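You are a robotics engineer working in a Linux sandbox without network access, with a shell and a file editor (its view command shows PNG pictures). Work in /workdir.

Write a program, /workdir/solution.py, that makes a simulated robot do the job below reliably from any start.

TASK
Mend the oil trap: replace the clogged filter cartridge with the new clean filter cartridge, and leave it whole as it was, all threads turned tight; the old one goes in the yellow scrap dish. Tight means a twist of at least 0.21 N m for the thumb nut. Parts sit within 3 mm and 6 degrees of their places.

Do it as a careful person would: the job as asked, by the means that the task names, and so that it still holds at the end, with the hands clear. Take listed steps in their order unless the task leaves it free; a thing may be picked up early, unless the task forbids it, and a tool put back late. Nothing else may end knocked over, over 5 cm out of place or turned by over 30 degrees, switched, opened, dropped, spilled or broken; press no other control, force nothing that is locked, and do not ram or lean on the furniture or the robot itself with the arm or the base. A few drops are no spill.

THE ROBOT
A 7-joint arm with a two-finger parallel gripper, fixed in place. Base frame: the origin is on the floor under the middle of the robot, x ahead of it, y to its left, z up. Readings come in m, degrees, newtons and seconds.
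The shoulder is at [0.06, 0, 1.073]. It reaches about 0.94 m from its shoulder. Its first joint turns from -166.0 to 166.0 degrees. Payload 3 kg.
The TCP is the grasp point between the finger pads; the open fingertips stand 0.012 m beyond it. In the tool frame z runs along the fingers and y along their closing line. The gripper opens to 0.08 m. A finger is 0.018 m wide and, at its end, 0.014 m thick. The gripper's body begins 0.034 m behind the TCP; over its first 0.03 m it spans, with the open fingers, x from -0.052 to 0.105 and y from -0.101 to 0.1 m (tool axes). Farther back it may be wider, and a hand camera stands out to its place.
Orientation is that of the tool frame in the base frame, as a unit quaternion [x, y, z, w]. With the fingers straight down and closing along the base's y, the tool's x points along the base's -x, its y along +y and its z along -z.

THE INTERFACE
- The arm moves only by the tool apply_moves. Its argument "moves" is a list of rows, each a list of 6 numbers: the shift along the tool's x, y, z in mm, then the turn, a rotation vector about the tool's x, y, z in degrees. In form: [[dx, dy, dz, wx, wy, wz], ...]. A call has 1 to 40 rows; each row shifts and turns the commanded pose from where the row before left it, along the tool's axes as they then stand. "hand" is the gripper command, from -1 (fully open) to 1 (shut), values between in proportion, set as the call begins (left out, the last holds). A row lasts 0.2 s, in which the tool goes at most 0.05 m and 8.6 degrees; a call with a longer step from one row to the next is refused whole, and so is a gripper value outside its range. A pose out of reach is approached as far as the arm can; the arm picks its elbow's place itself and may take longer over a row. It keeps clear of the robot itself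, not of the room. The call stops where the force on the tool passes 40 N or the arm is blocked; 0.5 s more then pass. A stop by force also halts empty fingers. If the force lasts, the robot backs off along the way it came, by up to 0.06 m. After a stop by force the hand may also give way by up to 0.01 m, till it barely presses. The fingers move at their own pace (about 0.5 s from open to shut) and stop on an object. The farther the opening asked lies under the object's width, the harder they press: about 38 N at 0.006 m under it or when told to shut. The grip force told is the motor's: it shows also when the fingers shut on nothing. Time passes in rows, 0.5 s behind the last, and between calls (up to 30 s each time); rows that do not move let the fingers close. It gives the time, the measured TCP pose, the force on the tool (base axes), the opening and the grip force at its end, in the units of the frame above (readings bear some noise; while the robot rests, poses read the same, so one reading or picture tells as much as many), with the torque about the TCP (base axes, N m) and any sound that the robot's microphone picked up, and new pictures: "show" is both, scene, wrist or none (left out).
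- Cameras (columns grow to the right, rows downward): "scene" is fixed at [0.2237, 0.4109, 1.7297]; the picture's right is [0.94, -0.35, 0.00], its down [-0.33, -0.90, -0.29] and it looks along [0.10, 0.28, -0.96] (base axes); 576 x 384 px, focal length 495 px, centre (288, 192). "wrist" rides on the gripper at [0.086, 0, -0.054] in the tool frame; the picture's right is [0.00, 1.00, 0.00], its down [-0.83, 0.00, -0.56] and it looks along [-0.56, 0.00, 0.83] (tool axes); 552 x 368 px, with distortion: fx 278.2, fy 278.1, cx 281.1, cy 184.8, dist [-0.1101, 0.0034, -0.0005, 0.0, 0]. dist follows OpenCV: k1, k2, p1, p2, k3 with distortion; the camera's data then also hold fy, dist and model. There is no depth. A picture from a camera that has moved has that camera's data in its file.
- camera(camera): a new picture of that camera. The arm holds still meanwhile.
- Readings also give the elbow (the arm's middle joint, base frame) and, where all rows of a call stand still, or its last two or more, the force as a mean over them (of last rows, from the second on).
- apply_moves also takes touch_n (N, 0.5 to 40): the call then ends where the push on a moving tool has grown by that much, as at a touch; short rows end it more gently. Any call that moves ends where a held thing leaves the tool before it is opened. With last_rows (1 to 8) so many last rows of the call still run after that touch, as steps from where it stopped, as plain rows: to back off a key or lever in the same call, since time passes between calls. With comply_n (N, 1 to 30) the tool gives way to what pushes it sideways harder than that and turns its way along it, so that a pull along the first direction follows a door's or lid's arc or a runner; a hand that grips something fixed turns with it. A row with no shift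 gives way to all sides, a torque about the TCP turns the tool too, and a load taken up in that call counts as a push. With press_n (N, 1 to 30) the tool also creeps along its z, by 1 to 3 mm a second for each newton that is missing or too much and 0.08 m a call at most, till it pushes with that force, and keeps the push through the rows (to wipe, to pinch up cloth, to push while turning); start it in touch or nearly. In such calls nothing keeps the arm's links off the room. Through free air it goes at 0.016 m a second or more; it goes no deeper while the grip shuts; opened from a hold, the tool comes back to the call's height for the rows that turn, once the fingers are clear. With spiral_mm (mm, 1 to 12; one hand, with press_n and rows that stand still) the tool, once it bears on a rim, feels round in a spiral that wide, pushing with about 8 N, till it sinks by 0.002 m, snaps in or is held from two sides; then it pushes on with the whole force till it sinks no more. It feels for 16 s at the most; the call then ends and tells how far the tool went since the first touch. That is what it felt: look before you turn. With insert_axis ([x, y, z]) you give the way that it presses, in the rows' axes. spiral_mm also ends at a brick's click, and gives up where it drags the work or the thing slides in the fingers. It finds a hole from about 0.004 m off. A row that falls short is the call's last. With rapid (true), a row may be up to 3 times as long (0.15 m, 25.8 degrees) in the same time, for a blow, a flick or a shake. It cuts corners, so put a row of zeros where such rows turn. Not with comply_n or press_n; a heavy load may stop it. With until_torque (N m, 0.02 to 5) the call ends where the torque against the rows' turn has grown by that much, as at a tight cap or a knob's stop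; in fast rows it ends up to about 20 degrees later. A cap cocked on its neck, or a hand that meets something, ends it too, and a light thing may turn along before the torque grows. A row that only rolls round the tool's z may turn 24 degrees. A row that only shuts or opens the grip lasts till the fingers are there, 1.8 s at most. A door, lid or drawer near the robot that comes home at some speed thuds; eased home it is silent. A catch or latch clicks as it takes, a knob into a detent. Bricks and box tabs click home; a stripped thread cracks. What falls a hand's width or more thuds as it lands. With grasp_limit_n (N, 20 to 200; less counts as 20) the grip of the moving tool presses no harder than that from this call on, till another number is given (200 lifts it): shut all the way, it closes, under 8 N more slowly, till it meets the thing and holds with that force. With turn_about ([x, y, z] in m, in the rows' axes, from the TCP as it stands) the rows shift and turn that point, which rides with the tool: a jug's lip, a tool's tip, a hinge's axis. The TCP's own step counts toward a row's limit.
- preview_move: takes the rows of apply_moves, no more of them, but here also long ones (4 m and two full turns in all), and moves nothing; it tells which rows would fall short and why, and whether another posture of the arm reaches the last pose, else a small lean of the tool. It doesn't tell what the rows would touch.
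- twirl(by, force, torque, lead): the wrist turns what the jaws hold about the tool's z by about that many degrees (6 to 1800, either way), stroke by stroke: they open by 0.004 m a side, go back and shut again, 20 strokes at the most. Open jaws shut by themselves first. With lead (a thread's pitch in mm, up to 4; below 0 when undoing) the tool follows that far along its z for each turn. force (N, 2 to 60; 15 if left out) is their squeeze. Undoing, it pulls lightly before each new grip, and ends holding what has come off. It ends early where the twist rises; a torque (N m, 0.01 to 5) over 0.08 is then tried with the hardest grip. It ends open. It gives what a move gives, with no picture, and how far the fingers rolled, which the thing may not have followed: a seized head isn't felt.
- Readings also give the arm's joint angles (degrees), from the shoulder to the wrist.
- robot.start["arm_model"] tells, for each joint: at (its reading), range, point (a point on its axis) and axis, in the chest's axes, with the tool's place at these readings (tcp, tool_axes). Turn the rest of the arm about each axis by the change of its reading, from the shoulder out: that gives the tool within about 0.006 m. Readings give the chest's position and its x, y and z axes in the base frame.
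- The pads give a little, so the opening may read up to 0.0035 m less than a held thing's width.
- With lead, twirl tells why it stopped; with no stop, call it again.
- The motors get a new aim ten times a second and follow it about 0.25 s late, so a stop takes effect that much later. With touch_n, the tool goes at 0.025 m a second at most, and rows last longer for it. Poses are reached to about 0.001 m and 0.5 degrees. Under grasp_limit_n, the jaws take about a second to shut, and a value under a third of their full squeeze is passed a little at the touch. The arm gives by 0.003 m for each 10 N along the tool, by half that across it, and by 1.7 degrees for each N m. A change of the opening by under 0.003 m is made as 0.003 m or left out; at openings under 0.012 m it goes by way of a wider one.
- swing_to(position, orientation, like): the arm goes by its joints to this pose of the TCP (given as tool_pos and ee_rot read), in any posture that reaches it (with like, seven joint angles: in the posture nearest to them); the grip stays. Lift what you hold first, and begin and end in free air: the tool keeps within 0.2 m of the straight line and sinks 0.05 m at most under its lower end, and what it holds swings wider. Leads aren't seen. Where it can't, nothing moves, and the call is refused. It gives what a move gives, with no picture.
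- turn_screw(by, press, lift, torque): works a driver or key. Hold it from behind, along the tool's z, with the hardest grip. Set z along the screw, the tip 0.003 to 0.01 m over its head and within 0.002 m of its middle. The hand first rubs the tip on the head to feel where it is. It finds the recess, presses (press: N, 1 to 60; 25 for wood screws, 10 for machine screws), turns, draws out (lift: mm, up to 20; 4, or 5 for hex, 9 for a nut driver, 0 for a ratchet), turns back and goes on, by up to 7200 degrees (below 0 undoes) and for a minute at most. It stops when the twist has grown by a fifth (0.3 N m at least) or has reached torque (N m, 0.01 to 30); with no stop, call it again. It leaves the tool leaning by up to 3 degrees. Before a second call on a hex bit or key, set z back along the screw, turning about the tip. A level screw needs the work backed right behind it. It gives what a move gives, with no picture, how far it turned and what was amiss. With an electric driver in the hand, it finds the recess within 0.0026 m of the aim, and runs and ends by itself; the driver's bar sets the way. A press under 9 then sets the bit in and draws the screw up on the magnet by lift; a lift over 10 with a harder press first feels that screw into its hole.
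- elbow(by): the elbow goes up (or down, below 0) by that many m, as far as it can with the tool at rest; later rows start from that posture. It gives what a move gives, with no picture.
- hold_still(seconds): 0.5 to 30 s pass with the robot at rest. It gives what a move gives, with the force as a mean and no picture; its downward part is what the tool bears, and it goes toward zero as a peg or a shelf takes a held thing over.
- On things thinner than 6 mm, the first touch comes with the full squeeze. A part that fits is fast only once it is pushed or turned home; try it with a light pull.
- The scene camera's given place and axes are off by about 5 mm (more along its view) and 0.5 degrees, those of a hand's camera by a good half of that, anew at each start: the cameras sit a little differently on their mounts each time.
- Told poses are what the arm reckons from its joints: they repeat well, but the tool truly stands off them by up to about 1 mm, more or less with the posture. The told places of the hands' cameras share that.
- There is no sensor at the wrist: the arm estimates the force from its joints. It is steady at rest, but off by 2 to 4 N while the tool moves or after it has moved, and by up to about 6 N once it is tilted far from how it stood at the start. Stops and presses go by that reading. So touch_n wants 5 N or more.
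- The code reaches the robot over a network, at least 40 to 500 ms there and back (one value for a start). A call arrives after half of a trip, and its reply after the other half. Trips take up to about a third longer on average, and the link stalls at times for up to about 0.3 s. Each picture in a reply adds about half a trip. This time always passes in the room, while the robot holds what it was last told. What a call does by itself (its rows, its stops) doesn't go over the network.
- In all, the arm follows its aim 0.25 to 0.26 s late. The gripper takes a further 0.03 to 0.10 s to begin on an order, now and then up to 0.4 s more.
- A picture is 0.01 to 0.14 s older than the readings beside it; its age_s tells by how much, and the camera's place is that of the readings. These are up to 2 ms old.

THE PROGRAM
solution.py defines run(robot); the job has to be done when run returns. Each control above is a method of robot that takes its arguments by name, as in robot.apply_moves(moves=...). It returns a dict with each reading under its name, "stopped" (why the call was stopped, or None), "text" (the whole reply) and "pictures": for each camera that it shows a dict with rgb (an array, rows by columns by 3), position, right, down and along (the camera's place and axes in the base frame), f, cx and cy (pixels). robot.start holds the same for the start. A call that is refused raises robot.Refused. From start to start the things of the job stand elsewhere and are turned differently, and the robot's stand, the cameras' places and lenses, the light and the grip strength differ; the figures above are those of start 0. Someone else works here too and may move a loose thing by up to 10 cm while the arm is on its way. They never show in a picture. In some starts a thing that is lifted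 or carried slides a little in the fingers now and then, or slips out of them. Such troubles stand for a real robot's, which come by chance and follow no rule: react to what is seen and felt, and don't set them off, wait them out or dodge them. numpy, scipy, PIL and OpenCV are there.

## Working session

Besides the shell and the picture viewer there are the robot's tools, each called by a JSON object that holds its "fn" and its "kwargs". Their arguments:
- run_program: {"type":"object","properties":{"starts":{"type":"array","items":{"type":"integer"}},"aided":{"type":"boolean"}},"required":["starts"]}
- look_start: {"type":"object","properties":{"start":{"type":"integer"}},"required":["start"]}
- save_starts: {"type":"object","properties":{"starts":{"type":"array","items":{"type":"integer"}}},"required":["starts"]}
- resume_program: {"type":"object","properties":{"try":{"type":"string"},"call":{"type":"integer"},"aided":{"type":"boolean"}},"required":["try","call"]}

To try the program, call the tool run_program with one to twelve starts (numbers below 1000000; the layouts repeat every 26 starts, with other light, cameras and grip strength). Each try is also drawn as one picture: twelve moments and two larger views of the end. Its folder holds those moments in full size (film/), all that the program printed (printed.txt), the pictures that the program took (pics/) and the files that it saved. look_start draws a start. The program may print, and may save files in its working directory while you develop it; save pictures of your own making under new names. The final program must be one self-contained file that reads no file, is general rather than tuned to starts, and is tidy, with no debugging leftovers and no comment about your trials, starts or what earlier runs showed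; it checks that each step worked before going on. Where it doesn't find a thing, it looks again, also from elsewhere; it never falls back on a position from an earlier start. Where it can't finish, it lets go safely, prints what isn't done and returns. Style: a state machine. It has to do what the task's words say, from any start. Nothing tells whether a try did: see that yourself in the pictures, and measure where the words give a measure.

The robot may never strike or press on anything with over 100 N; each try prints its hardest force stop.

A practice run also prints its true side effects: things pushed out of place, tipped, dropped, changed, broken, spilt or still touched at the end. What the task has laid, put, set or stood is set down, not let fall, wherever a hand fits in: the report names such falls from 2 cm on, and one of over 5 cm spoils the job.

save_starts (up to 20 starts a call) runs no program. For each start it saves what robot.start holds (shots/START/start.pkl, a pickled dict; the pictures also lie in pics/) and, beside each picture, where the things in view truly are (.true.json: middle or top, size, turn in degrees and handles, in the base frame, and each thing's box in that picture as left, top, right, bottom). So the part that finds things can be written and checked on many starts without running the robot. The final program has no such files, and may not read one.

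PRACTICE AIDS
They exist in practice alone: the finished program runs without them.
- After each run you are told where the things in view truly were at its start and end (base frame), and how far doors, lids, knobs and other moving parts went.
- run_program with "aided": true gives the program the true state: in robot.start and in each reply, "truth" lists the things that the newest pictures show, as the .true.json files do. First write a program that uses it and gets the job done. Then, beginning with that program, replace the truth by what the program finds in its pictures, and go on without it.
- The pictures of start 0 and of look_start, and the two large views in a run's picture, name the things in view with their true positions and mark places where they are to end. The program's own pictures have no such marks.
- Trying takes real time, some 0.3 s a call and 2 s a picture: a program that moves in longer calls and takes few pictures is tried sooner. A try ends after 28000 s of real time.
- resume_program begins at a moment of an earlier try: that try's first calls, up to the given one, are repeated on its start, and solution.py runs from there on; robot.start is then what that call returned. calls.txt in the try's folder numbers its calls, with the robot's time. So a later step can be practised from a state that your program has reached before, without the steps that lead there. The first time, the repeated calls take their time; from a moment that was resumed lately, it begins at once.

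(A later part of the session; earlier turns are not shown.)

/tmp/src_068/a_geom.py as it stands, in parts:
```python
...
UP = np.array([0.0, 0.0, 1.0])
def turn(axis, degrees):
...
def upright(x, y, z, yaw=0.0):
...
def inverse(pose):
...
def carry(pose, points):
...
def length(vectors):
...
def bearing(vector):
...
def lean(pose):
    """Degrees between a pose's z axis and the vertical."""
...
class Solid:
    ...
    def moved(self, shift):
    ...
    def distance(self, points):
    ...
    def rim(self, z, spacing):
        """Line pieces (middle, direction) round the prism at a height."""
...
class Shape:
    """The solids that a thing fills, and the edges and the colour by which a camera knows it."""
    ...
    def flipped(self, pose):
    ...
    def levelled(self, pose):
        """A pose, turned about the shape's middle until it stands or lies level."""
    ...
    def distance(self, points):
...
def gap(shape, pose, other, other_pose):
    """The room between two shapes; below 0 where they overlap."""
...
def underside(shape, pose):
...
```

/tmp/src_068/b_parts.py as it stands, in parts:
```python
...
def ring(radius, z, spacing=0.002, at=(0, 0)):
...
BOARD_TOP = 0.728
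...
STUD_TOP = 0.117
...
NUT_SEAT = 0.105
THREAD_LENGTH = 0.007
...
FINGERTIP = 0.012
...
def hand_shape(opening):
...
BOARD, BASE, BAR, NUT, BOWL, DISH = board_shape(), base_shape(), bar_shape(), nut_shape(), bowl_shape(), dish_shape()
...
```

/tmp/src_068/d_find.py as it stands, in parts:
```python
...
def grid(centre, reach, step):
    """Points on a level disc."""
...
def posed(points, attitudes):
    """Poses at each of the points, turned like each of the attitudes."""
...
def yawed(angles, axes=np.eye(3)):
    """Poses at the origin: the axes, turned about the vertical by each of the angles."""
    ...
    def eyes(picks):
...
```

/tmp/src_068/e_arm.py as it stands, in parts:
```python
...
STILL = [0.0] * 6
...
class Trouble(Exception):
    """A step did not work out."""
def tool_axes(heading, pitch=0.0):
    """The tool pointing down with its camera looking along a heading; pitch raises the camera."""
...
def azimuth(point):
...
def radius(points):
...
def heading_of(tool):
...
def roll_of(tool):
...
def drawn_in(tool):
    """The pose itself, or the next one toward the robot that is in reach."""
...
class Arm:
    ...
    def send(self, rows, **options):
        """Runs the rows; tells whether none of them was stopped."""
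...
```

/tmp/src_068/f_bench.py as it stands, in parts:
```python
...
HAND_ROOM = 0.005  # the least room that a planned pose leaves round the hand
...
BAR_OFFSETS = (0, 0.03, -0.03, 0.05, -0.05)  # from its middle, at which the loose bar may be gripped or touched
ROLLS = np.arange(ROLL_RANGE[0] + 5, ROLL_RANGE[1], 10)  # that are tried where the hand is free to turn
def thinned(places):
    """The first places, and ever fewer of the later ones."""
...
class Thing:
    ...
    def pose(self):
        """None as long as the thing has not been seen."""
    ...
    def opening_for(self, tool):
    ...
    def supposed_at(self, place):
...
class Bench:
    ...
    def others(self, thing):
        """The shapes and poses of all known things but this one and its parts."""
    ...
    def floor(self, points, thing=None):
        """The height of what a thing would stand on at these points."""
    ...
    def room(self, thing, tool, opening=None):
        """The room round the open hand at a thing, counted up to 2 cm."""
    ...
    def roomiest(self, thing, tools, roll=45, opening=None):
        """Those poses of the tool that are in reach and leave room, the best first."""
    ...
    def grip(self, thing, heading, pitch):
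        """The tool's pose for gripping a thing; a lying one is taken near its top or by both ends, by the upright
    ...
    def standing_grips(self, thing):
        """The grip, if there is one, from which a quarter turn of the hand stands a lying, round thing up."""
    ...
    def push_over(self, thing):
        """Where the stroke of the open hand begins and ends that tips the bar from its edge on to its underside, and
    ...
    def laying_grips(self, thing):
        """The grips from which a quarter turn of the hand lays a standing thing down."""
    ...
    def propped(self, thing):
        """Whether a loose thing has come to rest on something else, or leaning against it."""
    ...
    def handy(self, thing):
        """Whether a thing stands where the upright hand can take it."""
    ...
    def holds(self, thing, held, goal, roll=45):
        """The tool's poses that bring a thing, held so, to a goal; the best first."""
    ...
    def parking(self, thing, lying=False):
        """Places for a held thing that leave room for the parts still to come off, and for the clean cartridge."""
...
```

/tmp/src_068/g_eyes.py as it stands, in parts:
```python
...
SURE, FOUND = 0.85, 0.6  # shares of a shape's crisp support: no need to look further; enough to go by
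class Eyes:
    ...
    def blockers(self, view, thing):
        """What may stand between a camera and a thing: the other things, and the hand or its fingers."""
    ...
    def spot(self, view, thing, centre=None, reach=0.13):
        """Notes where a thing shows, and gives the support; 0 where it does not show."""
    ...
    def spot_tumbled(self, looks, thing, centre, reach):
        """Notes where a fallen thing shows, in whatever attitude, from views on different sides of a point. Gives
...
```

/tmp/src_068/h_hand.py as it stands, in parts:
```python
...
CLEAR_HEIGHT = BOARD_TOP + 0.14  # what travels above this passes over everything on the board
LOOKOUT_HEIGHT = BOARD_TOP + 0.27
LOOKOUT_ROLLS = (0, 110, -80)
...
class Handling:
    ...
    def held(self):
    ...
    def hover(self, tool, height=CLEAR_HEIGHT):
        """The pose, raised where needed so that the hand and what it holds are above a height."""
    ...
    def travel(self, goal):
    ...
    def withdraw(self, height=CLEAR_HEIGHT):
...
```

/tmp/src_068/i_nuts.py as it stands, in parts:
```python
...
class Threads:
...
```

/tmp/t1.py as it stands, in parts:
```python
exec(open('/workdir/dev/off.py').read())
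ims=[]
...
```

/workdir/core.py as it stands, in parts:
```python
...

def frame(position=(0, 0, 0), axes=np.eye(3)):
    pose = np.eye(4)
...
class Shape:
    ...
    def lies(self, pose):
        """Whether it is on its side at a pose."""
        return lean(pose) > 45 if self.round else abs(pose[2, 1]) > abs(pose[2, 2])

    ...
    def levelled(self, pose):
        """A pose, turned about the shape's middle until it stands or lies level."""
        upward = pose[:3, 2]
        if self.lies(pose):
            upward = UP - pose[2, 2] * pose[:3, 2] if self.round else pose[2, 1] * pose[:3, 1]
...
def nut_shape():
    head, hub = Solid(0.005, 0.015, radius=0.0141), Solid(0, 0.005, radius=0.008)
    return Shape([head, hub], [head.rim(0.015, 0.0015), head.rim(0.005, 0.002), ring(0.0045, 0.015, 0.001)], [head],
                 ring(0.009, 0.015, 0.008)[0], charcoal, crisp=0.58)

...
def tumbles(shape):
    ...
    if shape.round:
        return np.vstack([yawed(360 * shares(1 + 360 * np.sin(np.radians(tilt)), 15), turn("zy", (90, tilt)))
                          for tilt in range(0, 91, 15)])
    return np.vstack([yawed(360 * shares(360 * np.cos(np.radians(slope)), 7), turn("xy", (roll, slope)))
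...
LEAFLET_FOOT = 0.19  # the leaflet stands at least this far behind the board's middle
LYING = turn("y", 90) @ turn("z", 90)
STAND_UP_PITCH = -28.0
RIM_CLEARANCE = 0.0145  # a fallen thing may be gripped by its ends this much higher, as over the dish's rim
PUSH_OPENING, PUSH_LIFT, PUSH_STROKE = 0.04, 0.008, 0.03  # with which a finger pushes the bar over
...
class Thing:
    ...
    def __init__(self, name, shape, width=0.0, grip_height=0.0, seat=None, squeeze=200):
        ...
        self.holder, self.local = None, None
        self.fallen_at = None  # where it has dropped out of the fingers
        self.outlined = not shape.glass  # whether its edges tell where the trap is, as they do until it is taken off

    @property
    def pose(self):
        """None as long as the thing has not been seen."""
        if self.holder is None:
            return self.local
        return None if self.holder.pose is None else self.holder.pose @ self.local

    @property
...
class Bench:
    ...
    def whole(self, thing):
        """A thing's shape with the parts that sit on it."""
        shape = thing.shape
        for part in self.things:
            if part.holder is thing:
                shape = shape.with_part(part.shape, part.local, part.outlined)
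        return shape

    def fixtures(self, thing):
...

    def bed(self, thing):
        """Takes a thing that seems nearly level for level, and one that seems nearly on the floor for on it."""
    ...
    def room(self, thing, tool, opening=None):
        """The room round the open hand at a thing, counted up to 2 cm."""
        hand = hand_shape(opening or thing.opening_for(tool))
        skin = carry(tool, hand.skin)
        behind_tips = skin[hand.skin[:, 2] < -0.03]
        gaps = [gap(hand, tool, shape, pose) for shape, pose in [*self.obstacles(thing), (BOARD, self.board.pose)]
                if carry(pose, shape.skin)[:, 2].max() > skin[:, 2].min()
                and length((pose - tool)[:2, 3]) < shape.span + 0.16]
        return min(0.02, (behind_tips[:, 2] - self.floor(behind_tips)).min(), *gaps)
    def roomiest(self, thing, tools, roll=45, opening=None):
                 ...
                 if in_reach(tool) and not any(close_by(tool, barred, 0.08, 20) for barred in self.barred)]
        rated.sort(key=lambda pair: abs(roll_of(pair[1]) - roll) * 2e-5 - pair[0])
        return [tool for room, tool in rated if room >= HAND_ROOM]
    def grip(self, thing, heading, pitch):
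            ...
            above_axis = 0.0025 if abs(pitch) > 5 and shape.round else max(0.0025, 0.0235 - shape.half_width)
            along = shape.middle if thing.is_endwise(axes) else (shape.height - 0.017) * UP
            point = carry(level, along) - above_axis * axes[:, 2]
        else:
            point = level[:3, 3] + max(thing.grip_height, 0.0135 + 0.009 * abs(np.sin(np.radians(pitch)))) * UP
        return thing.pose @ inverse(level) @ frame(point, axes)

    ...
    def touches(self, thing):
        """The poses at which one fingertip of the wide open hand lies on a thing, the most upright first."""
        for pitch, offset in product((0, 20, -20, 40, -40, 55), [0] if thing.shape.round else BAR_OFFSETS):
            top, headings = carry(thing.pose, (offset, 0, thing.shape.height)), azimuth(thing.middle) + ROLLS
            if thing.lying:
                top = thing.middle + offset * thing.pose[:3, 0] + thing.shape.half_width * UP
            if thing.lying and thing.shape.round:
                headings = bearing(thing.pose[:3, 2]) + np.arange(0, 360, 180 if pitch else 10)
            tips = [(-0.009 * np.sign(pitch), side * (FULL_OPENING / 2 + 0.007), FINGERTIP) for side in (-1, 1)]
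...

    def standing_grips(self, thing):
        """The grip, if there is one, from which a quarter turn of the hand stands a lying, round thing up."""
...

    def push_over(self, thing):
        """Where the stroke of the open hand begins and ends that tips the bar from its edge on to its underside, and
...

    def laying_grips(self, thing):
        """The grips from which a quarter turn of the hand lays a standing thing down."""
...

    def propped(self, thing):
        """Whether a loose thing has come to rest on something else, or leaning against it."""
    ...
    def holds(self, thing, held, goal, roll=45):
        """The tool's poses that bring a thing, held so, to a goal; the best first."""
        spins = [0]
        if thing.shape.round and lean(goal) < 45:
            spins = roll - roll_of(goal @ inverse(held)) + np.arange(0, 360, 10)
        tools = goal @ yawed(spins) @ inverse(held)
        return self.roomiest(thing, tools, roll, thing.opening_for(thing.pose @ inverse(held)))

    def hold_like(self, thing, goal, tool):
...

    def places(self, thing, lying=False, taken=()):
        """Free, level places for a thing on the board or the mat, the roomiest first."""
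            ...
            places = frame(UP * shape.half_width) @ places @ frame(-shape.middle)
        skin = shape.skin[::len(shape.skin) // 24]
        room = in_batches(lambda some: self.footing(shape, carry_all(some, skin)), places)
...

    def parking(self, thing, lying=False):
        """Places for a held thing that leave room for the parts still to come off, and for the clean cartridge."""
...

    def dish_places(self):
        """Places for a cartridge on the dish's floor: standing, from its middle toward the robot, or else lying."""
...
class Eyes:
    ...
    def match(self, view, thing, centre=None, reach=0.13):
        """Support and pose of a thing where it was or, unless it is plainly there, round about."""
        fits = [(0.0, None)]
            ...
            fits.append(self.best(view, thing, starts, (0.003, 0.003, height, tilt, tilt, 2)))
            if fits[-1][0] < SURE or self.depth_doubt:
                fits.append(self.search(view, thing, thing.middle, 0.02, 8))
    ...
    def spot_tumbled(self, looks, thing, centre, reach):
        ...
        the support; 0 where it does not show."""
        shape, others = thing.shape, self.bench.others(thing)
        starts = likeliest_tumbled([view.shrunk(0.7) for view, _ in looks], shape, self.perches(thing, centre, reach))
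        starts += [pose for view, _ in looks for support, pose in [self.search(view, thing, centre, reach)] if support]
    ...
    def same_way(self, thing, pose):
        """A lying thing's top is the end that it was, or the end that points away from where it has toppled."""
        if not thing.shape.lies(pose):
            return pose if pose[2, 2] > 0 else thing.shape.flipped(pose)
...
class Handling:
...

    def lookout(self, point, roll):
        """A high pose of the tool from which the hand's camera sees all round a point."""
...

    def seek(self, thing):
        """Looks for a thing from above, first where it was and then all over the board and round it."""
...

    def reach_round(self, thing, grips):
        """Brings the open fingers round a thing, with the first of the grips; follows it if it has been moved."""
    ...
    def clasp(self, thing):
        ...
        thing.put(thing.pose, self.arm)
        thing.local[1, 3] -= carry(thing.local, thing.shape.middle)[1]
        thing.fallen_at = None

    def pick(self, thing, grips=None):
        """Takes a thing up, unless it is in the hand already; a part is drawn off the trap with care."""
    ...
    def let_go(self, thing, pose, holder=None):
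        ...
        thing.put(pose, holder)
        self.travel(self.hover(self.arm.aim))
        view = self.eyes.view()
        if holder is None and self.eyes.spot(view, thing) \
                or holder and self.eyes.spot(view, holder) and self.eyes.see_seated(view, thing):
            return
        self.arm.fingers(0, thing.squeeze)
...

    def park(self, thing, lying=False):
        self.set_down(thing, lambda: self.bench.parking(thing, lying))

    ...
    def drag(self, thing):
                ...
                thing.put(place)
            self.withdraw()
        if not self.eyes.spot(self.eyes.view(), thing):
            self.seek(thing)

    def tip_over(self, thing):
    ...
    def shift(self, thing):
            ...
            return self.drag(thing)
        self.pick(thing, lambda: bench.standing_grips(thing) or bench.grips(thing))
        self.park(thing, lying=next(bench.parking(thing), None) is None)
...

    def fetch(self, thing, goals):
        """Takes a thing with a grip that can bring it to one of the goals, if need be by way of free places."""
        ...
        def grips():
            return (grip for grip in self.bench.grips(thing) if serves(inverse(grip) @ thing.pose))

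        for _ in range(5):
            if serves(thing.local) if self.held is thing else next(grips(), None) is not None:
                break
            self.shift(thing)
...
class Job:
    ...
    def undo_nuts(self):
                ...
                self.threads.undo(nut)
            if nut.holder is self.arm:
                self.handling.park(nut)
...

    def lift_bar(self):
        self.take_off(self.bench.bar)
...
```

```bash
cd /workdir && cat > /tmp/e1.py <<'E'
import sys; sys.path.insert(0,'/workdir/dev')
from ed import *
# geometry
sub('a_geom','''        return lean(pose) > 45 if self.round else abs(pose[2, 1]) > abs(pose[2, 2])''',
'''        return abs(pose[2, 2]) < (0.55 if self.round else abs(pose[2, 1]))''')
sub('a_geom','''        upward = pose[:3, 2]
''','''        upward = pose[2, 2] * pose[:3, 2]
''')
sub('a_geom','''def frame(position''','''def tilted(degrees):
    """Axes whose z leans toward the base's x by an angle, while their own x stays level."""
    return turn("zy", (90, degrees))


def frame(position''')
# nut
sub('b_parts','''    return Shape([head, hub], [head.rim(0.015, 0.0015), head.rim(0.005, 0.002), ring(0.0045, 0.015, 0.001)], [head],
                 ring(0.009, 0.015, 0.008)[0], charcoal, crisp=0.58)''',
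'''    lines = [head.rim(0.015, 0.0015), head.rim(0.005, 0.002), ring(0.0045, 0.015, 0.001), ring(0.0045, 0, 0.001)]
    return Shape([head, hub], lines, [head], ring(0.009, 0.015, 0.008)[0], charcoal, crisp=0.58)''')
sub('d_find','''turn("zy", (90, tilt)))
                          for tilt in range(0, 91, 15)])''','''tilted(tilt))
                          for tilt in range(0, 181 if shape is NUT else 91, 15)])''')
# bench
sub('f_bench','''LYING = turn("y", 90) @ turn("z", 90)
STAND_UP_PITCH = -28.0
''','''LYING = tilted(90)
STAND_UP_PITCH = -28.0
NUT_TOPPLE = 14.0  # so near the board the hand falls short of a quarter turn by this, and a nut topples the rest
''')
sub('f_bench','''    @property
    def fallen(self):''','''    @property
    def awry(self):
        """Whether a grip on it would not be true enough to fit it."""
        return self.askew or self.shape is NUT and lean(self.pose) > 45

    @property
    def fallen(self):''')
sub('f_bench','''        self.fallen_at = None  # where it has dropped out of the fingers
''','''        self.fallen_at = None  # where it has dropped out of the fingers, until they have it true again
''')
sub('f_bench','''        """The room round the open hand at a thing, counted up to 2 cm."""
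        hand = hand_shape(opening or thing.opening_for(tool))
        skin = carry(tool, hand.skin)
        behind_tips = skin[hand.skin[:, 2] < -0.03]
''','''        """The room round the open hand at a thing, counted up to 2 cm. The fingertips may seem to reach a little
        below a held thing."""
        hand = hand_shape(opening or thing.opening_for(tool))
        skin = carry(tool, hand.skin)
        behind_tips = skin[hand.skin[:, 2] < -0.03]
        lowest = skin[:, 2].min() + 0.0025 * (thing.holder not in (None, self.trap))
''')
sub('f_bench','''                if carry(pose, shape.skin)[:, 2].max() > skin[:, 2].min()
                and length((pose - tool)[:2, 3]) < shape.span + 0.16]''','''                if carry(pose, shape.skin)[:, 2].max() > lowest and length((pose - tool)[:2, 3]) < shape.span + 0.16]''')
sub('f_bench','''abs(roll_of(pair[1]) - roll) * 2e-5 - pair[0])''','''abs(roll_of(pair[1]) - roll) * 2e-5 + abs(pair[1][2, 1]) * 0.03 - pair[0])''')
sub('f_bench','''else (shape.height - 0.017) * UP
''','''else max(shape.height - 0.017, shape.height / 1.5) * UP
''')
sub('f_bench','''            point = level[:3, 3] + max(thing.grip_height, 0.0135 + 0.009 * abs(np.sin(np.radians(pitch)))) * UP
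''','''            height = max(thing.grip_height, 0.0015 + np.abs(axes[2]) @ (0.009, 0, FINGERTIP))
            point = carry(level, shape.middle) - shape.middle + height * UP
''')
between('f_bench','    def standing_grips(self, thing):','    def push_over','''    def righting_grips(self, thing):
        """The grips from which a swing of the hand stands a round thing up, or lays it down if it is on its head."""
        level = thing.shape.levelled(thing.pose)
        if not thing.shape.round or lean(level) < 45:
            return []
        if thing.lying:
            return self.roomiest(thing, [self.grip(thing, bearing(-level[:3, 2]), STAND_UP_PITCH)])
        pitch = STAND_UP_PITCH + 90 - NUT_TOPPLE * (thing.shape is NUT)
        return self.roomiest(thing, [self.grip(thing, heading, pitch) for heading in azimuth(thing.middle) + ROLLS])

''')
between('f_bench','    def laying_grips(self, thing):','    def propped','')
between('f_bench','        spins = [0]\n','        tools = goal','''        spins = [0]
        if thing.shape.round and abs(goal[2, 2]) > 0.99:
            spins = roll - roll_of(goal @ inverse(held)) + np.arange(0, 360, 10)
        elif thing.shape.round:
            spins = np.array([0, 180]) - bearing(held[1])
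''')
sub('f_bench','''        if thing.shape.round and lean(goal) < 45:
            goal = goal @ upright(0, 0, 0, heading_of(tool) - heading_of(goal @ inverse(thing.local)))
''','''        if thing.shape.round:
            goal = goal @ upright(0, 0, 0, bearing(tool[:3, 1] @ goal[:3, :3]) - bearing(thing.local[1]))
''')
between('f_bench','    def places(self, thing, lying','        skin = shape.skin[::','''    def places(self, thing, tilt=0, taken=()):
        """Free places on the board or the mat for a thing at a tilt, the roomiest first."""
        shape = thing.shape
        points = grid(self.board.pose[:3, 3], 0.36, 0.01)
        points[:, 2] = self.floor(points)
        points = points[(radius(points) > 0.4) & (radius(points) < 0.78)]
        attitudes = yawed([0] if shape.round and tilt % 180 == 0 else range(0, 360, 15), tilted(tilt))
        places = posed(points - UP * underside(shape, attitudes[0] @ frame(-shape.middle)), attitudes)
        places = places @ frame(-shape.middle)
''')
between('f_bench','    def parking(self, thing, lying','    def dish_places','''    def parking(self, thing):
        """Places for a held thing, as upright as its grip allows, that leave room for the parts still to come off
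        and for the clean cartridge."""
        taken = []
        for part in (self.bar, self.bowl):
            if part.holder is self.trap:
                taken += [(part.shape, place) for place in self.places(part, taken=taken)[:1]]
        waiting = self.clean.holder is None and self.clean.pose is not None and self.handy(self.clean)
        tilts = (0, NUT_TOPPLE, 90, 90 + NUT_TOPPLE, 180) if thing.shape is NUT else (0, 90)
        for tilt, reserved in product(tilts, (taken, [])):
            for place in thinned(self.places(thing, tilt, reserved)):
                tools = self.holds(thing, thing.local, place, roll_of(thing.holder.pose))
                if tools and self.room(thing, tools[0], thing.opening_for(thing.holder.pose)) > 1.2 * HAND_ROOM:
                    with thing.supposed_at(thing.shape.levelled(place)):
                        usable = (tilt < 45 or self.righting_grips(thing) or self.push_over(thing)) \\
                            and (not waiting or self.handy(self.clean))
                    if usable:
                        yield place

''')
# eyes
sub('g_eyes','''            if fits[-1][0] < SURE or self.depth_doubt:''','''            if thing.tumbled:
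                return fits[-1]
            if fits[-1][0] < SURE or self.depth_doubt:''')
sub('g_eyes','''        """Support and pose of a thing where it was or, unless it is plainly there, round about."""''',
'''        """Support and pose of a thing where it was or, unless it is plainly there, round about. One view is too
        little to find a tumbled thing anew."""''')
sub('g_eyes','''            if support >= FOUND * shape.crisp \\
                    and all(other is DISH or gap(shape, pose, other, place) > -0.005 for other, place in others):
''','''            if support >= FOUND * shape.crisp and self.bench.could_be(thing, pose):
''')
sub('g_eyes','''        shape, others = thing.shape, self.bench.others(thing)
        starts = likeliest_tumbled''','''        shape = thing.shape
        starts = likeliest_tumbled''')
sub('f_bench','''    def bed(self, thing):''','''    def could_be(self, thing, pose):
        """Whether a thing at a pose would be sunk neither in the bench nor in another thing."""
        middle = carry(pose, thing.shape.middle)
        return underside(thing.shape, pose) > self.floor(carry(pose, thing.shape.skin)).min() - 0.0035 and all(
            gap(thing.shape, pose, shape, place) > -0.005 and shape.distance(carry(inverse(place), middle)) > 0.002
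            for shape, place in self.others(thing) if shape is not DISH)

    def bed(self, thing):''')
sub('g_eyes','''        """A lying thing's top is the end that it was, or the end that points away from where it has toppled."""
''','''        """Only a nut shows which end is its top. For other things that lie it is the end that it was, or the end
        that points away from where they have toppled."""
        if thing.shape is NUT:
            return pose
''')
# handling
between('h_hand','    def lookout(self, point, roll):','    def seek(self','''    def lookout(self, point, roll, height=LOOKOUT_HEIGHT):
        """A high pose of the tool from which the hand's camera sees all round a point."""
        axes = tool_axes(azimuth(point) + roll)
        return drawn_in(self.hover(frame(point + (height - BOARD_TOP - 0.09) / 2 * axes[:, 0], axes), height))

    def look_down(self, thing, point, roll):
        self.travel(self.lookout(point, roll))
        return self.eyes.spot(self.eyes.view(), thing, point, 0.15)

    def look_round(self, thing, point, reach, height):
        looks = []
        for roll in LOOKOUT_ROLLS:
            self.travel(self.lookout(point, roll, height))
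            view = self.eyes.view()
            looks.append((view, self.eyes.blockers(view, thing)))
        return self.eyes.spot_tumbled(looks, thing, point, reach)

    def look_closely(self, thing):
        return self.look_round(thing, thing.middle, 0.05, CLEAR_HEIGHT + 0.01)

    def sight(self, thing, point, roll):
        """Whether a thing shows round a point. A doubtful sighting counts once another look bears it out."""
        if thing.tumbled:
            return self.look_round(thing, point, 0.16, LOOKOUT_HEIGHT) and self.look_closely(thing)
        support = self.look_down(thing, point, roll)
        if not support or support >= SURE and not thing.shape.glass:
            return bool(support)
        seen = thing.middle
        return self.look_down(thing, seen, 0 if roll else LOOKOUT_ROLLS[1]) and length(thing.middle - seen) < 0.01

''')
sub('h_hand','''    def reach_round(self, thing, grips):''','''    def look_again(self, thing):
        """Sees where a thing is that the hand has just moved."""
        if not (self.look_closely(thing) if thing.tumbled else self.eyes.spot(self.eyes.view(), thing)):
            self.seek(thing)

    def reach_round(self, thing, grips):''')
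sub('h_hand','''        thing.local[1, 3] -= carry(thing.local, thing.shape.middle)[1]
        thing.fallen_at = None
''','''        thing.local[1, 3] -= carry(thing.local, thing.shape.middle)[1]
        if not thing.awry:
            thing.fallen_at = None
''')
sub('h_hand','''        self.travel(self.hover(self.arm.aim))
        view = self.eyes.view()
        if holder is None and''','''        self.travel(self.hover(self.arm.aim))
        if thing.tumbled:
            return self.look_again(thing)
        view = self.eyes.view()
        if holder is None and''')
sub('h_hand','''    def park(self, thing, lying=False):
        self.set_down(thing, lambda: self.bench.parking(thing, lying))''','''    def park(self, thing):
        self.set_down(thing, lambda: self.bench.parking(thing))''')
sub('h_hand','''        if not self.eyes.spot(self.eyes.view(), thing):
            self.seek(thing)
''','''        self.look_again(thing)
''',0)
between('h_hand','        self.pick(thing, lambda: bench.standing_grips','    def fetch(','''        self.pick(thing, lambda: bench.righting_grips(thing) or bench.grips(thing))
        self.park(thing)

    def lay_over(self, thing):
        """Lays a thing down that looks upright but stands on its head, so that it can be stood up the right way."""
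        def grips():
            with thing.supposed_at(thing.shape.flipped(thing.pose)):
                return self.bench.righting_grips(thing)

        self.pick(thing, grips)
        thing.local = thing.shape.flipped(thing.local)
        self.park(thing)

''')
sub('h_hand','''            return (grip for grip in self.bench.grips(thing) if serves(inverse(grip) @ thing.pose))

        for _ in range(5):
            if serves(thing.local) if self.held is thing else next(grips(), None) is not None:
''','''            return (grip for grip in self.bench.grips(thing) if not thing.awry and serves(inverse(grip) @ thing.pose))

        for _ in range(5):
            if not thing.fallen and serves(thing.local) if self.held is thing else next(grips(), None) is not None:
''')
sub('h_hand','''            self.withdraw()
            self.park(part)
''','''            self.withdraw()
            part.fallen_at = part.pose
            self.park(part)
''')
sub('f_bench','''            top, headings = carry(thing.pose, (offset, 0, thing.shape.height)), azimuth(thing.middle) + ROLLS
            if thing.lying:
                top = thing.middle + offset * thing.pose[:3, 0] + thing.shape.half_width * UP
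            if thing.lying and thing.shape.round:
''','''            top, headings = summit + offset * thing.pose[:3, 0], azimuth(thing.middle) + ROLLS
            if thing.lying and shape.round:
''')
sub('f_bench','''        for pitch, offset in product((0, 20, -20, 40, -40, 55), [0] if thing.shape.round else BAR_OFFSETS):
''','''        shape = thing.shape
        summit = thing.middle + (shape.half_width * UP if thing.lying else shape.middle)
        if thing.askew and shape.round:
            summit = max(carry(thing.pose, shape.skin), key=lambda point: point[2])
        for pitch, offset in product((0, 20, -20, 40, -40, 55), [0] if shape.round else BAR_OFFSETS):
''')
between('j_job','''            if nut.holder is self.arm:''','    def lift_bar','''            self.take_off(nut)
        return State.LIFT_BAR

    def take_off(self, part):
        """Parks a part; one that has fallen on to something is taken off that, too."""
        for _ in range(5):
            if part.holder is None and not (part.fallen and self.bench.propped(part)):
                return
            self.handling.shift(part)
        raise Trouble(f"the {part.name} does not come to lie free")

''')
E
python3 /tmp/e1.py && grep -n "standing_grips\|laying_grips\|lying=" src/*.py; python3 /tmp/t1.py
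```

```text
clamp bar 0.93 err [-0.65 -0.43 -0.24] lean 22.7 yaw -63.3 up [-0.32  0.21  0.92] 18.5s False True True False
   grip lean 157 roll 47 room 17.9 [-30.    0.   13.5]
   grip lean 157 roll 49 room 16.6 [-50.    0.   13.5]
   grip lean 165 roll 47 room 19.0 [-32.13   0.     9.45]
clamp bar 0.98 err [-0.8   0.16  0.  ] lean 90.0 yaw 15.8 up [0. 1. 0.] 16.2s True False False False
   grip lean 180 roll 124 room 20.0 [ 0.  -6.  10.5]
   grip lean 180 roll -56 room 20.0 [ 0.   6.  10.5]
   grip lean 180 roll 127 room 16.1 [-30.   -6.   10.5]
325.032 MB
```

```bash
cd /workdir && python3 - <<'E'
import sys; sys.path.insert(0,'/workdir/dev')
from ed import *
sub('f_bench','''                if tools and self.room(thing, tools[0], thing.opening_for(thing.holder.pose)) > 1.2 * HAND_ROOM:
''','''                if tools and (tilt or self.room(thing, tools[0], thing.opening_for(thing.holder.pose)) > 2 * HAND_ROOM):
''')
E
cat > dev/drop3.py <<'E'

# practice only: turns the first nut on its head, then drops it here and there, to exercise the recovery
def true_of(thing):
    I=inverse(Dev.job.bench.trap.pose)
    return [f"{(carry(I,t['centre'])*1e3).round()} tilt {t['tilt']}" for t in Dev.truth if t['name']==TRUE[thing.name] and t['centre'][2]<0.83]
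ROUND=[0,False]; RNG=[]
def undo_nuts(job):
    h,b,arm=job.handling,job.bench,job.arm; nut=b.nuts[0]
    if not RNG: RNG.append(np.random.default_rng(int(abs(sum(job.robot.start['joint angles']))*10)+int(b.trap.pose[0,3]*1e5)))
    rng=RNG[0]
    while ROUND[0]<5:
        if not ROUND[1]:
            job.threads.undo(nut); ROUND[1]=True; job.failures[job.step]=0
            if ROUND[0]==0:
                h.park(nut)
                def grips():
                    with nut.supposed_at(NUT.flipped(nut.pose)): return b.righting_grips(nut)
                for _ in range(2):
                    h.pick(nut,grips); nut.local=NUT.flipped(nut.local); nut.fallen_at=nut.pose; h.park(nut); print('TURNED',true_of(nut),'seen %.0f'%lean(nut.pose))
                    if not nut.lying: break
            else:
                edge=[(rng.uniform(-.045,.03),rng.choice([-1,1])*rng.uniform(.012,.027),0),(rng.uniform(-.07,.07),rng.choice([-1,1])*rng.uniform(.045,.058),0)][rng.integers(2)]
                p=carry(b.trap.pose,edge); h.travel(drawn_in(h.hover(frame(p,arm.aim[:3,:3]))))
                arm.send([STILL],hand=-1); job.robot.hold_still(seconds=2); job.eyes.view('scene')
                print('DROPPED over',np.round(np.array(edge)*1e3),'->',true_of(nut)); raise Trouble('let go')
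        job.take_off(nut) if nut.holder is None else None
        h.seat(nut, entry=STUD_TOP - NUT_SEAT, rest=THREAD_LENGTH)
        print('SEATED',ROUND[0],resid(nut),'call',Dev.n); ROUND[0]+=1; ROUND[1]=False
    return State.DONE
Job.undo_nuts=undo_nuts
E
python3 dev/mk.py extra=dev/drop3.py
```

```text
2387 lines
```

{"fn": "run_program", "kwargs": {"starts": [408,409,410,411,412,413], "aided": true}}

```text
start 408: the program ran to its end; ended at 638 s after 254 calls; force stops 0; side effects: none; picture: runs/069_start408/film.png
truly, at the start (base frame, m): oil trap base middle [0.241, 0.7, 0.787], turned -29.0 degrees; clean filter cartridge middle [0.485, 0.679, 0.753], turned -95.0 degrees; trap bowl middle [0.241, 0.7, 0.788], turned -29.0 degrees; clamp bar middle [0.241, 0.7, 0.827], turned -29.0 degrees; thumb nut middle [0.192, 0.728, 0.84], turned -29.0 degrees; thumb nut middle [0.29, 0.673, 0.84], turned -29.0 degrees; clogged filter cartridge middle [0.241, 0.7, 0.78], turned -29.0 degrees; yellow scrap dish top [0.069, 0.846, 0.732], turned -2.0 degrees
truly, at the end (base frame, m): oil trap base middle [0.239, 0.7, 0.787], turned -29.0 degrees; clean filter cartridge middle [0.467, 0.627, 0.753], turned -95.0 degrees; trap bowl middle [0.239, 0.7, 0.788], turned -29.0 degrees; clamp bar middle [0.239, 0.7, 0.827], turned -29.0 degrees; thumb nut middle [0.272, 0.766, 0.735], turned -109.0 degrees; thumb nut middle [0.289, 0.673, 0.84], turned -29.0 degrees; clogged filter cartridge middle [0.239, 0.7, 0.78], turned -29.0 degrees; yellow scrap dish top [0.069, 0.846, 0.732], turned -2.0 degrees; parts board middle [0.256, 0.759, 0.727], turned -2.0 degrees; scrap dish middle [0.069, 0.846, 0.74], turned -2.0 degrees; yellow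 toner plug middle [0.584, 0.792, 0.726], turned -180.0 degrees
TURNED ['[-150. -150.   13.] tilt 90'] seen 90
TURNED ['[-147. -160.   13.] tilt 90'] seen 90
SEATED 0 err [ 0.1  0.4 -0.5] tilt 0.0/0 yaw -72.0 call 157
DROPPED over [ 21. -49.   0.] -> ['[ 41. -79.   7.] tilt 0']
Trying to take off the thumb nuts: let go.
SEATED 1 err [-0.1  0.8 -0.5] tilt 0.0/0 yaw -163.0 call 205
DROPPED over [-6. 17.  0.] -> ['[-4. 73.  7.] tilt 180']
Trying to take off the thumb nuts: let go.
Trying to take off the thumb nuts: the hand cannot get at the first thumb nut.
Trying to take off the thumb nuts: the hand cannot get at the first thumb nut.
Trying to take off the thumb nuts: the hand cannot get at the first thumb nut.
Trying to take off the thumb nuts: the hand cannot get at the first thumb nut.
Not done: take off the thumb nuts; take off the clamp bar; take off the bowl; put the clogged cartridge in the scrap dish; fit the clean cartridge; fit the bowl; fit the clamp bar; screw on the thumb nuts; tighten the thumb nuts; put the trap back; check the work.
calls 254 sim 638s real 834s cpu 128s

start 409: the program ran to its end; ended at 591 s after 212 calls; force stops 0; side effects: none; picture: runs/069_start409/film.png
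truly, at the start (base frame, m): oil trap base middle [0.353, 0.68, 0.787], turned 37.0 degrees; clean filter cartridge middle [0.538, 0.717, 0.753], turned -4.0 degrees; trap bowl middle [0.353, 0.68, 0.788], turned 37.0 degrees; clamp bar middle [0.353, 0.68, 0.827], turned 37.0 degrees; thumb nut middle [0.309, 0.646, 0.84], turned 37.0 degrees; thumb nut middle [0.398, 0.713, 0.84], turned 37.0 degrees; clogged filter cartridge middle [0.353, 0.68, 0.78], turned 37.0 degrees; yellow scrap dish top [0.163, 0.798, 0.732], turned -4.0 degrees; scrap dish middle [0.163, 0.798, 0.74], turned -4.0 degrees
truly, at the end (base frame, m): oil trap base middle [0.353, 0.68, 0.787], turned 37.0 degrees; clean filter cartridge middle [0.215, 0.683, 0.753], turned -53.0 degrees; trap bowl middle [0.353, 0.68, 0.788], turned 37.0 degrees; clamp bar middle [0.353, 0.68, 0.827], turned 37.0 degrees; thumb nut middle [0.315, 0.765, 0.735], turned 168.0 degrees; thumb nut middle [0.397, 0.713, 0.84], turned 37.0 degrees; clogged filter cartridge middle [0.353, 0.68, 0.78], turned 37.0 degrees; yellow scrap dish top [0.163, 0.798, 0.732], turned -4.0 degrees; parts board middle [0.346, 0.705, 0.727], turned -4.0 degrees; scrap dish middle [0.163, 0.798, 0.74], turned -4.0 degrees; oil trap leaflet middle [0.317, 1.002, 0.853], turned 4.0 degrees; purple face towel middle [-0.076, 0.8, 0.743], its own corners [[-0.154, 0.728, 0.728], [0.003, 0.722, 0.739], [-0.005, 0.864, 0.753], [-0.132, 0.816, 0.763]], 29% lying open
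TURNED ['[-236.   70.   13.] tilt 90'] seen 90
TURNED ['[-242.   72.   13.] tilt 90'] seen 90
Trying to take off the thumb nuts: the arm did not get where it was sent (stopped in row 6: the held thing left the tool; the commanded pose is now the measured one).
SEATED 0 err [-0.7  0.8  0.1] tilt 0.0/0 yaw -66.0 call 174
DROPPED over [ 1. 26.  0.] -> ['[20. 91.  7.] tilt 0']
Trying to take off the thumb nuts: let go.
Trying to take off the thumb nuts: the hand cannot get at the first thumb nut.
Trying to take off the thumb nuts: the hand cannot get at the first thumb nut.
Trying to take off the thumb nuts: the hand cannot get at the first thumb nut.
Trying to take off the thumb nuts: the hand cannot get at the first thumb nut.
Not done: take off the thumb nuts; take off the clamp bar; take off the bowl; put the clogged cartridge in the scrap dish; fit the clean cartridge; fit the bowl; fit the clamp bar; screw on the thumb nuts; tighten the thumb nuts; put the trap back; check the work.
calls 212 sim 591s real 812s cpu 195s

start 410: the program ran to its end; ended at 363 s after 155 calls; force stops 0; side effects: none; picture: runs/069_start410/film.png
truly, at the start (base frame, m): oil trap base middle [0.457, 0.666, 0.787], turned 14.0 degrees; clean filter cartridge middle [0.555, 0.537, 0.753], turned 138.0 degrees; trap bowl middle [0.457, 0.666, 0.788], turned 14.0 degrees; clamp bar middle [0.457, 0.666, 0.827], turned 14.0 degrees; thumb nut middle [0.403, 0.652, 0.84], turned 14.0 degrees; thumb nut middle [0.512, 0.679, 0.84], turned 14.0 degrees; clogged filter cartridge middle [0.457, 0.666, 0.78], turned 14.0 degrees; yellow scrap dish top [0.229, 0.599, 0.732], turned -146.0 degrees
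truly, at the end (base frame, m): oil trap base middle [0.436, 0.636, 0.787], turned 14.0 degrees; clean filter cartridge middle [0.555, 0.537, 0.753], turned 138.0 degrees; trap bowl middle [0.436, 0.636, 0.788], turned 14.0 degrees; clamp bar middle [0.436, 0.636, 0.827], turned 14.0 degrees; thumb nut middle [0.486, 0.559, 0.735], turned -81.0 degrees; thumb nut middle [0.49, 0.649, 0.84], turned 14.0 degrees; clogged filter cartridge middle [0.436, 0.636, 0.78], turned 14.0 degrees; yellow scrap dish top [0.229, 0.599, 0.732], turned -146.0 degrees; parts board middle [0.31, 0.605, 0.727], turned 0.0 degrees; yellow toner plug middle [0.634, 0.642, 0.726], turned -180.0 degrees; scrap dish middle [0.229, 0.599, 0.74], turned -146.0 degrees; purple toner plug middle [0.677, 0.642, 0.726], turned -180.0 degrees; yellow toner plug middle [0.656, 0.702, 0.726], turned 180.0 degrees; red toner plug middle [0.719, 0.642, 0.726], turned -180.0 degrees; purple toner plug middle [0.698, 0.702, 0.726], turned 180.0 degrees; red toner plug middle [0.74, 0.702, 0.726], turned 180.0 degrees
TURNED ['[-311.  -87.    7.] tilt 0'] seen 0
SEATED 0 err [-0.7  0.3 -0.1] tilt 0.0/0 yaw -70.0 call 119
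DROPPED over [ 29. -17.   0.] -> ['[ 31. -86.   7.] tilt 0']
Trying to take off the thumb nuts: let go.
Trying to take off the thumb nuts: the hand cannot get at the first thumb nut.
Trying to take off the thumb nuts: the hand cannot get at the first thumb nut.
Trying to take off the thumb nuts: the hand cannot get at the first thumb nut.
Trying to take off the thumb nuts: the hand cannot get at the first thumb nut.
Not done: take off the thumb nuts; take off the clamp bar; take off the bowl; put the clogged cartridge in the scrap dish; fit the clean cartridge; fit the bowl; fit the clamp bar; screw on the thumb nuts; tighten the thumb nuts; put the trap back; check the work.
calls 155 sim 363s real 542s cpu 107s

start 411: the program ran to its end; ended at 825 s after 335 calls; force stops 0; side effects: trap nut0 on the floor; picture: runs/069_start411/film.png
truly, at the start (base frame, m): oil trap base middle [0.403, 0.566, 0.787], turned 14.0 degrees; clean filter cartridge middle [0.279, 0.454, 0.753], turned 54.0 degrees; trap bowl middle [0.403, 0.566, 0.788], turned 14.0 degrees; clamp bar middle [0.403, 0.566, 0.827], turned 14.0 degrees; thumb nut middle [0.349, 0.552, 0.84], turned 14.0 degrees; thumb nut middle [0.457, 0.579, 0.84], turned 14.0 degrees; clogged filter cartridge middle [0.403, 0.566, 0.78], turned 14.0 degrees; yellow scrap dish top [0.145, 0.456, 0.732], turned -16.0 degrees; scrap dish middle [0.145, 0.456, 0.74], turned -16.0 degrees; purple face towel middle [-0.176, 0.6, 0.743], its own corners [[-0.254, 0.528, 0.728], [-0.097, 0.522, 0.739], [-0.105, 0.664, 0.753], [-0.232, 0.616, 0.763]], 29% lying open; white towel dish middle [-0.175, 0.6, 0.74], turned 0.0 degrees
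truly, at the end (base frame, m): oil trap base middle [0.402, 0.566, 0.787], turned 13.0 degrees; clean filter cartridge middle [0.279, 0.454, 0.753], turned 54.0 degrees; trap bowl middle [0.402, 0.566, 0.788], turned 13.0 degrees; clamp bar middle [0.402, 0.566, 0.827], turned 13.0 degrees; thumb nut middle [0.456, 0.579, 0.84], turned 13.0 degrees; clogged filter cartridge middle [0.402, 0.566, 0.78], turned 13.0 degrees; yellow scrap dish top [0.145, 0.456, 0.732], turned -16.0 degrees; yellow toner plug middle [0.584, 0.542, 0.726], turned -180.0 degrees; yellow toner plug middle [0.606, 0.602, 0.726], turned 180.0 degrees; parts board middle [0.276, 0.502, 0.727], turned 4.0 degrees; purple toner plug middle [0.627, 0.542, 0.726], turned -180.0 degrees; purple toner plug middle [0.648, 0.602, 0.726], turned 180.0 degrees; yellow toner lead middle [0.594, 0.743, 0.722]; red toner plug middle [0.669, 0.542, 0.726], turned -180.0 degrees; red toner plug middle [0.69, 0.602, 0.726], turned 180.0 degrees; purple toner lead middle [0.637, 0.743, 0.722]
TURNED ['[  61. -192.   13.] tilt 90'] seen 90
TURNED ['[  63. -278.   -1.] tilt 180'] seen 180
SEATED 0 err [-1.   1.7 -0.5] tilt 0.0/0 yaw 120.0 call 145
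DROPPED over [ 28. -20.   0.] -> ['[ 68. -98.   7.] tilt 180']
Trying to take off the thumb nuts: let go.
SEATED 1 err [-1.   1.1 -0.5] tilt 0.0/0 yaw -12.0 call 216
DROPPED over [-33. -20.   0.] -> ['[ -43. -133.    7.] tilt 180']
Trying to take off the thumb nuts: let go.
SEATED 2 err [-0.6  0.9 -0.5] tilt 0.0/0 yaw -103.0 call 284
DROPPED over [ 31. -54.   0.] -> []
Trying to take off the thumb nuts: let go.
Trying to take off the thumb nuts: the hand cannot get at the first thumb nut.
Trying to take off the thumb nuts: the hand cannot get at the first thumb nut.
Trying to take off the thumb nuts: the hand cannot get at the first thumb nut.
Trying to take off the thumb nuts: the hand cannot get at the first thumb nut.
Not done: take off the thumb nuts; take off the clamp bar; take off the bowl; put the clogged cartridge in the scrap dish; fit the clean cartridge; fit the bowl; fit the clamp bar; screw on the thumb nuts; tighten the thumb nuts; put the trap back; check the work.
calls 335 sim 825s real 1091s cpu 225s

start 412: the program ran to its end; ended at 540 s after 200 calls; force stops 0; side effects: trap nut0 on the floor; picture: runs/069_start412/film.png
truly, at the start (base frame, m): oil trap base middle [0.42, 0.642, 0.787], turned -5.0 degrees; clean filter cartridge middle [0.612, 0.68, 0.753], turned -132.0 degrees; trap bowl middle [0.42, 0.642, 0.788], turned -5.0 degrees; clamp bar middle [0.419, 0.642, 0.827], turned -5.0 degrees; thumb nut middle [0.364, 0.647, 0.84], turned -5.0 degrees; thumb nut middle [0.475, 0.636, 0.84], turned -5.0 degrees; clogged filter cartridge middle [0.42, 0.642, 0.78], turned -5.0 degrees; yellow scrap dish top [0.332, 0.759, 0.732], turned -90.0 degrees; parts board middle [0.434, 0.67, 0.727], turned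 0.0 degrees
truly, at the end (base frame, m): oil trap base middle [0.418, 0.641, 0.787], turned -4.0 degrees; clean filter cartridge middle [0.211, 0.548, 0.753], turned -138.0 degrees; trap bowl middle [0.418, 0.641, 0.788], turned -4.0 degrees; clamp bar middle [0.418, 0.641, 0.827], turned -4.0 degrees; thumb nut middle [0.474, 0.637, 0.84], turned -4.0 degrees; clogged filter cartridge middle [0.418, 0.641, 0.78], turned -4.0 degrees; yellow scrap dish top [0.332, 0.759, 0.732], turned -90.0 degrees; parts board middle [0.434, 0.67, 0.727], turned 0.0 degrees; scrap dish middle [0.332, 0.759, 0.74], turned -90.0 degrees; oil trap leaflet middle [0.327, 0.973, 0.853], turned 3.0 degrees
TURNED ['[ -13. -181.    5.] tilt 90'] seen 90
TURNED ['[  40. -180.   -1.] tilt 180'] seen 180
SEATED 0 err [-0.3 -0.6 -0.5] tilt 0.0/0 yaw -93.0 call 164
DROPPED over [ 11. -23.   0.] -> []
Trying to take off the thumb nuts: let go.
Trying to take off the thumb nuts: the hand cannot get at the first thumb nut.
Trying to take off the thumb nuts: the hand cannot get at the first thumb nut.
Trying to take off the thumb nuts: the hand cannot get at the first thumb nut.
Trying to take off the thumb nuts: the hand cannot get at the first thumb nut.
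Not done: take off the thumb nuts; take off the clamp bar; take off the bowl; put the clogged cartridge in the scrap dish; fit the clean cartridge; fit the bowl; fit the clamp bar; screw on the thumb nuts; tighten the thumb nuts; put the trap back; check the work.
calls 200 sim 540s real 685s cpu 111s

start 413: the program ran to its end; ended at 530 s after 184 calls; force stops 0; side effects: trap nut0 on the floor; picture: runs/069_start413/film.png
truly, at the start (base frame, m): oil trap base middle [0.379, 0.703, 0.787], turned -3.0 degrees; clean filter cartridge middle [0.477, 0.56, 0.753], turned -130.0 degrees; trap bowl middle [0.379, 0.703, 0.788], turned -3.0 degrees; clamp bar middle [0.379, 0.703, 0.827], turned -3.0 degrees; thumb nut middle [0.323, 0.706, 0.84], turned -3.0 degrees; thumb nut middle [0.435, 0.7, 0.84], turned -3.0 degrees; clogged filter cartridge middle [0.379, 0.703, 0.78], turned -3.0 degrees; yellow scrap dish top [0.186, 0.7, 0.732], turned -1.0 degrees; parts board middle [0.375, 0.617, 0.727], turned -1.0 degrees; scrap dish middle [0.186, 0.7, 0.74], turned -1.0 degrees
truly, at the end (base frame, m): oil trap base middle [0.378, 0.703, 0.787], turned -3.0 degrees; clean filter cartridge middle [0.477, 0.559, 0.753], turned -130.0 degrees; trap bowl middle [0.378, 0.703, 0.788], turned -3.0 degrees; clamp bar middle [0.378, 0.703, 0.827], turned -3.0 degrees; thumb nut middle [0.434, 0.7, 0.84], turned -3.0 degrees; clogged filter cartridge middle [0.378, 0.703, 0.78], turned -3.0 degrees; yellow scrap dish top [0.186, 0.7, 0.732], turned -1.0 degrees; scrap dish middle [0.186, 0.7, 0.74], turned -1.0 degrees; oil trap leaflet middle [0.283, 0.924, 0.853], turned -7.0 degrees; parts board middle [0.375, 0.617, 0.727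], turned -1.0 degrees; purple face towel middle [-0.076, 0.7, 0.743], its own corners [[-0.154, 0.628, 0.728], [0.003, 0.622, 0.739], [-0.005, 0.764, 0.753], [-0.132, 0.716, 0.763]], 29% lying open; white towel dish middle [-0.075, 0.7, 0.74], turned 0.0 degrees
TURNED ['[  -3. -202.   13.] tilt 90'] seen 90
TURNED ['[   7. -185.    7.] tilt 180'] seen 180
SEATED 0 err [ 0.  -0.9  0.1] tilt 0.0/0 yaw 172.0 call 139
DROPPED over [ 11. -53.   0.] -> []
Trying to take off the thumb nuts: let go.
Trying to take off the thumb nuts: the hand cannot get at the first thumb nut.
Trying to take off the thumb nuts: the hand cannot get at the first thumb nut.
Trying to take off the thumb nuts: the hand cannot get at the first thumb nut.
Trying to take off the thumb nuts: the hand cannot get at the first thumb nut.
Not done: take off the thumb nuts; take off the clamp bar; take off the bowl; put the clogged cartridge in the scrap dish; fit the clean cartridge; fit the bowl; fit the clamp bar; screw on the thumb nuts; tighten the thumb nuts; put the trap back; check the work.
calls 184 sim 530s real 683s cpu 135s
```

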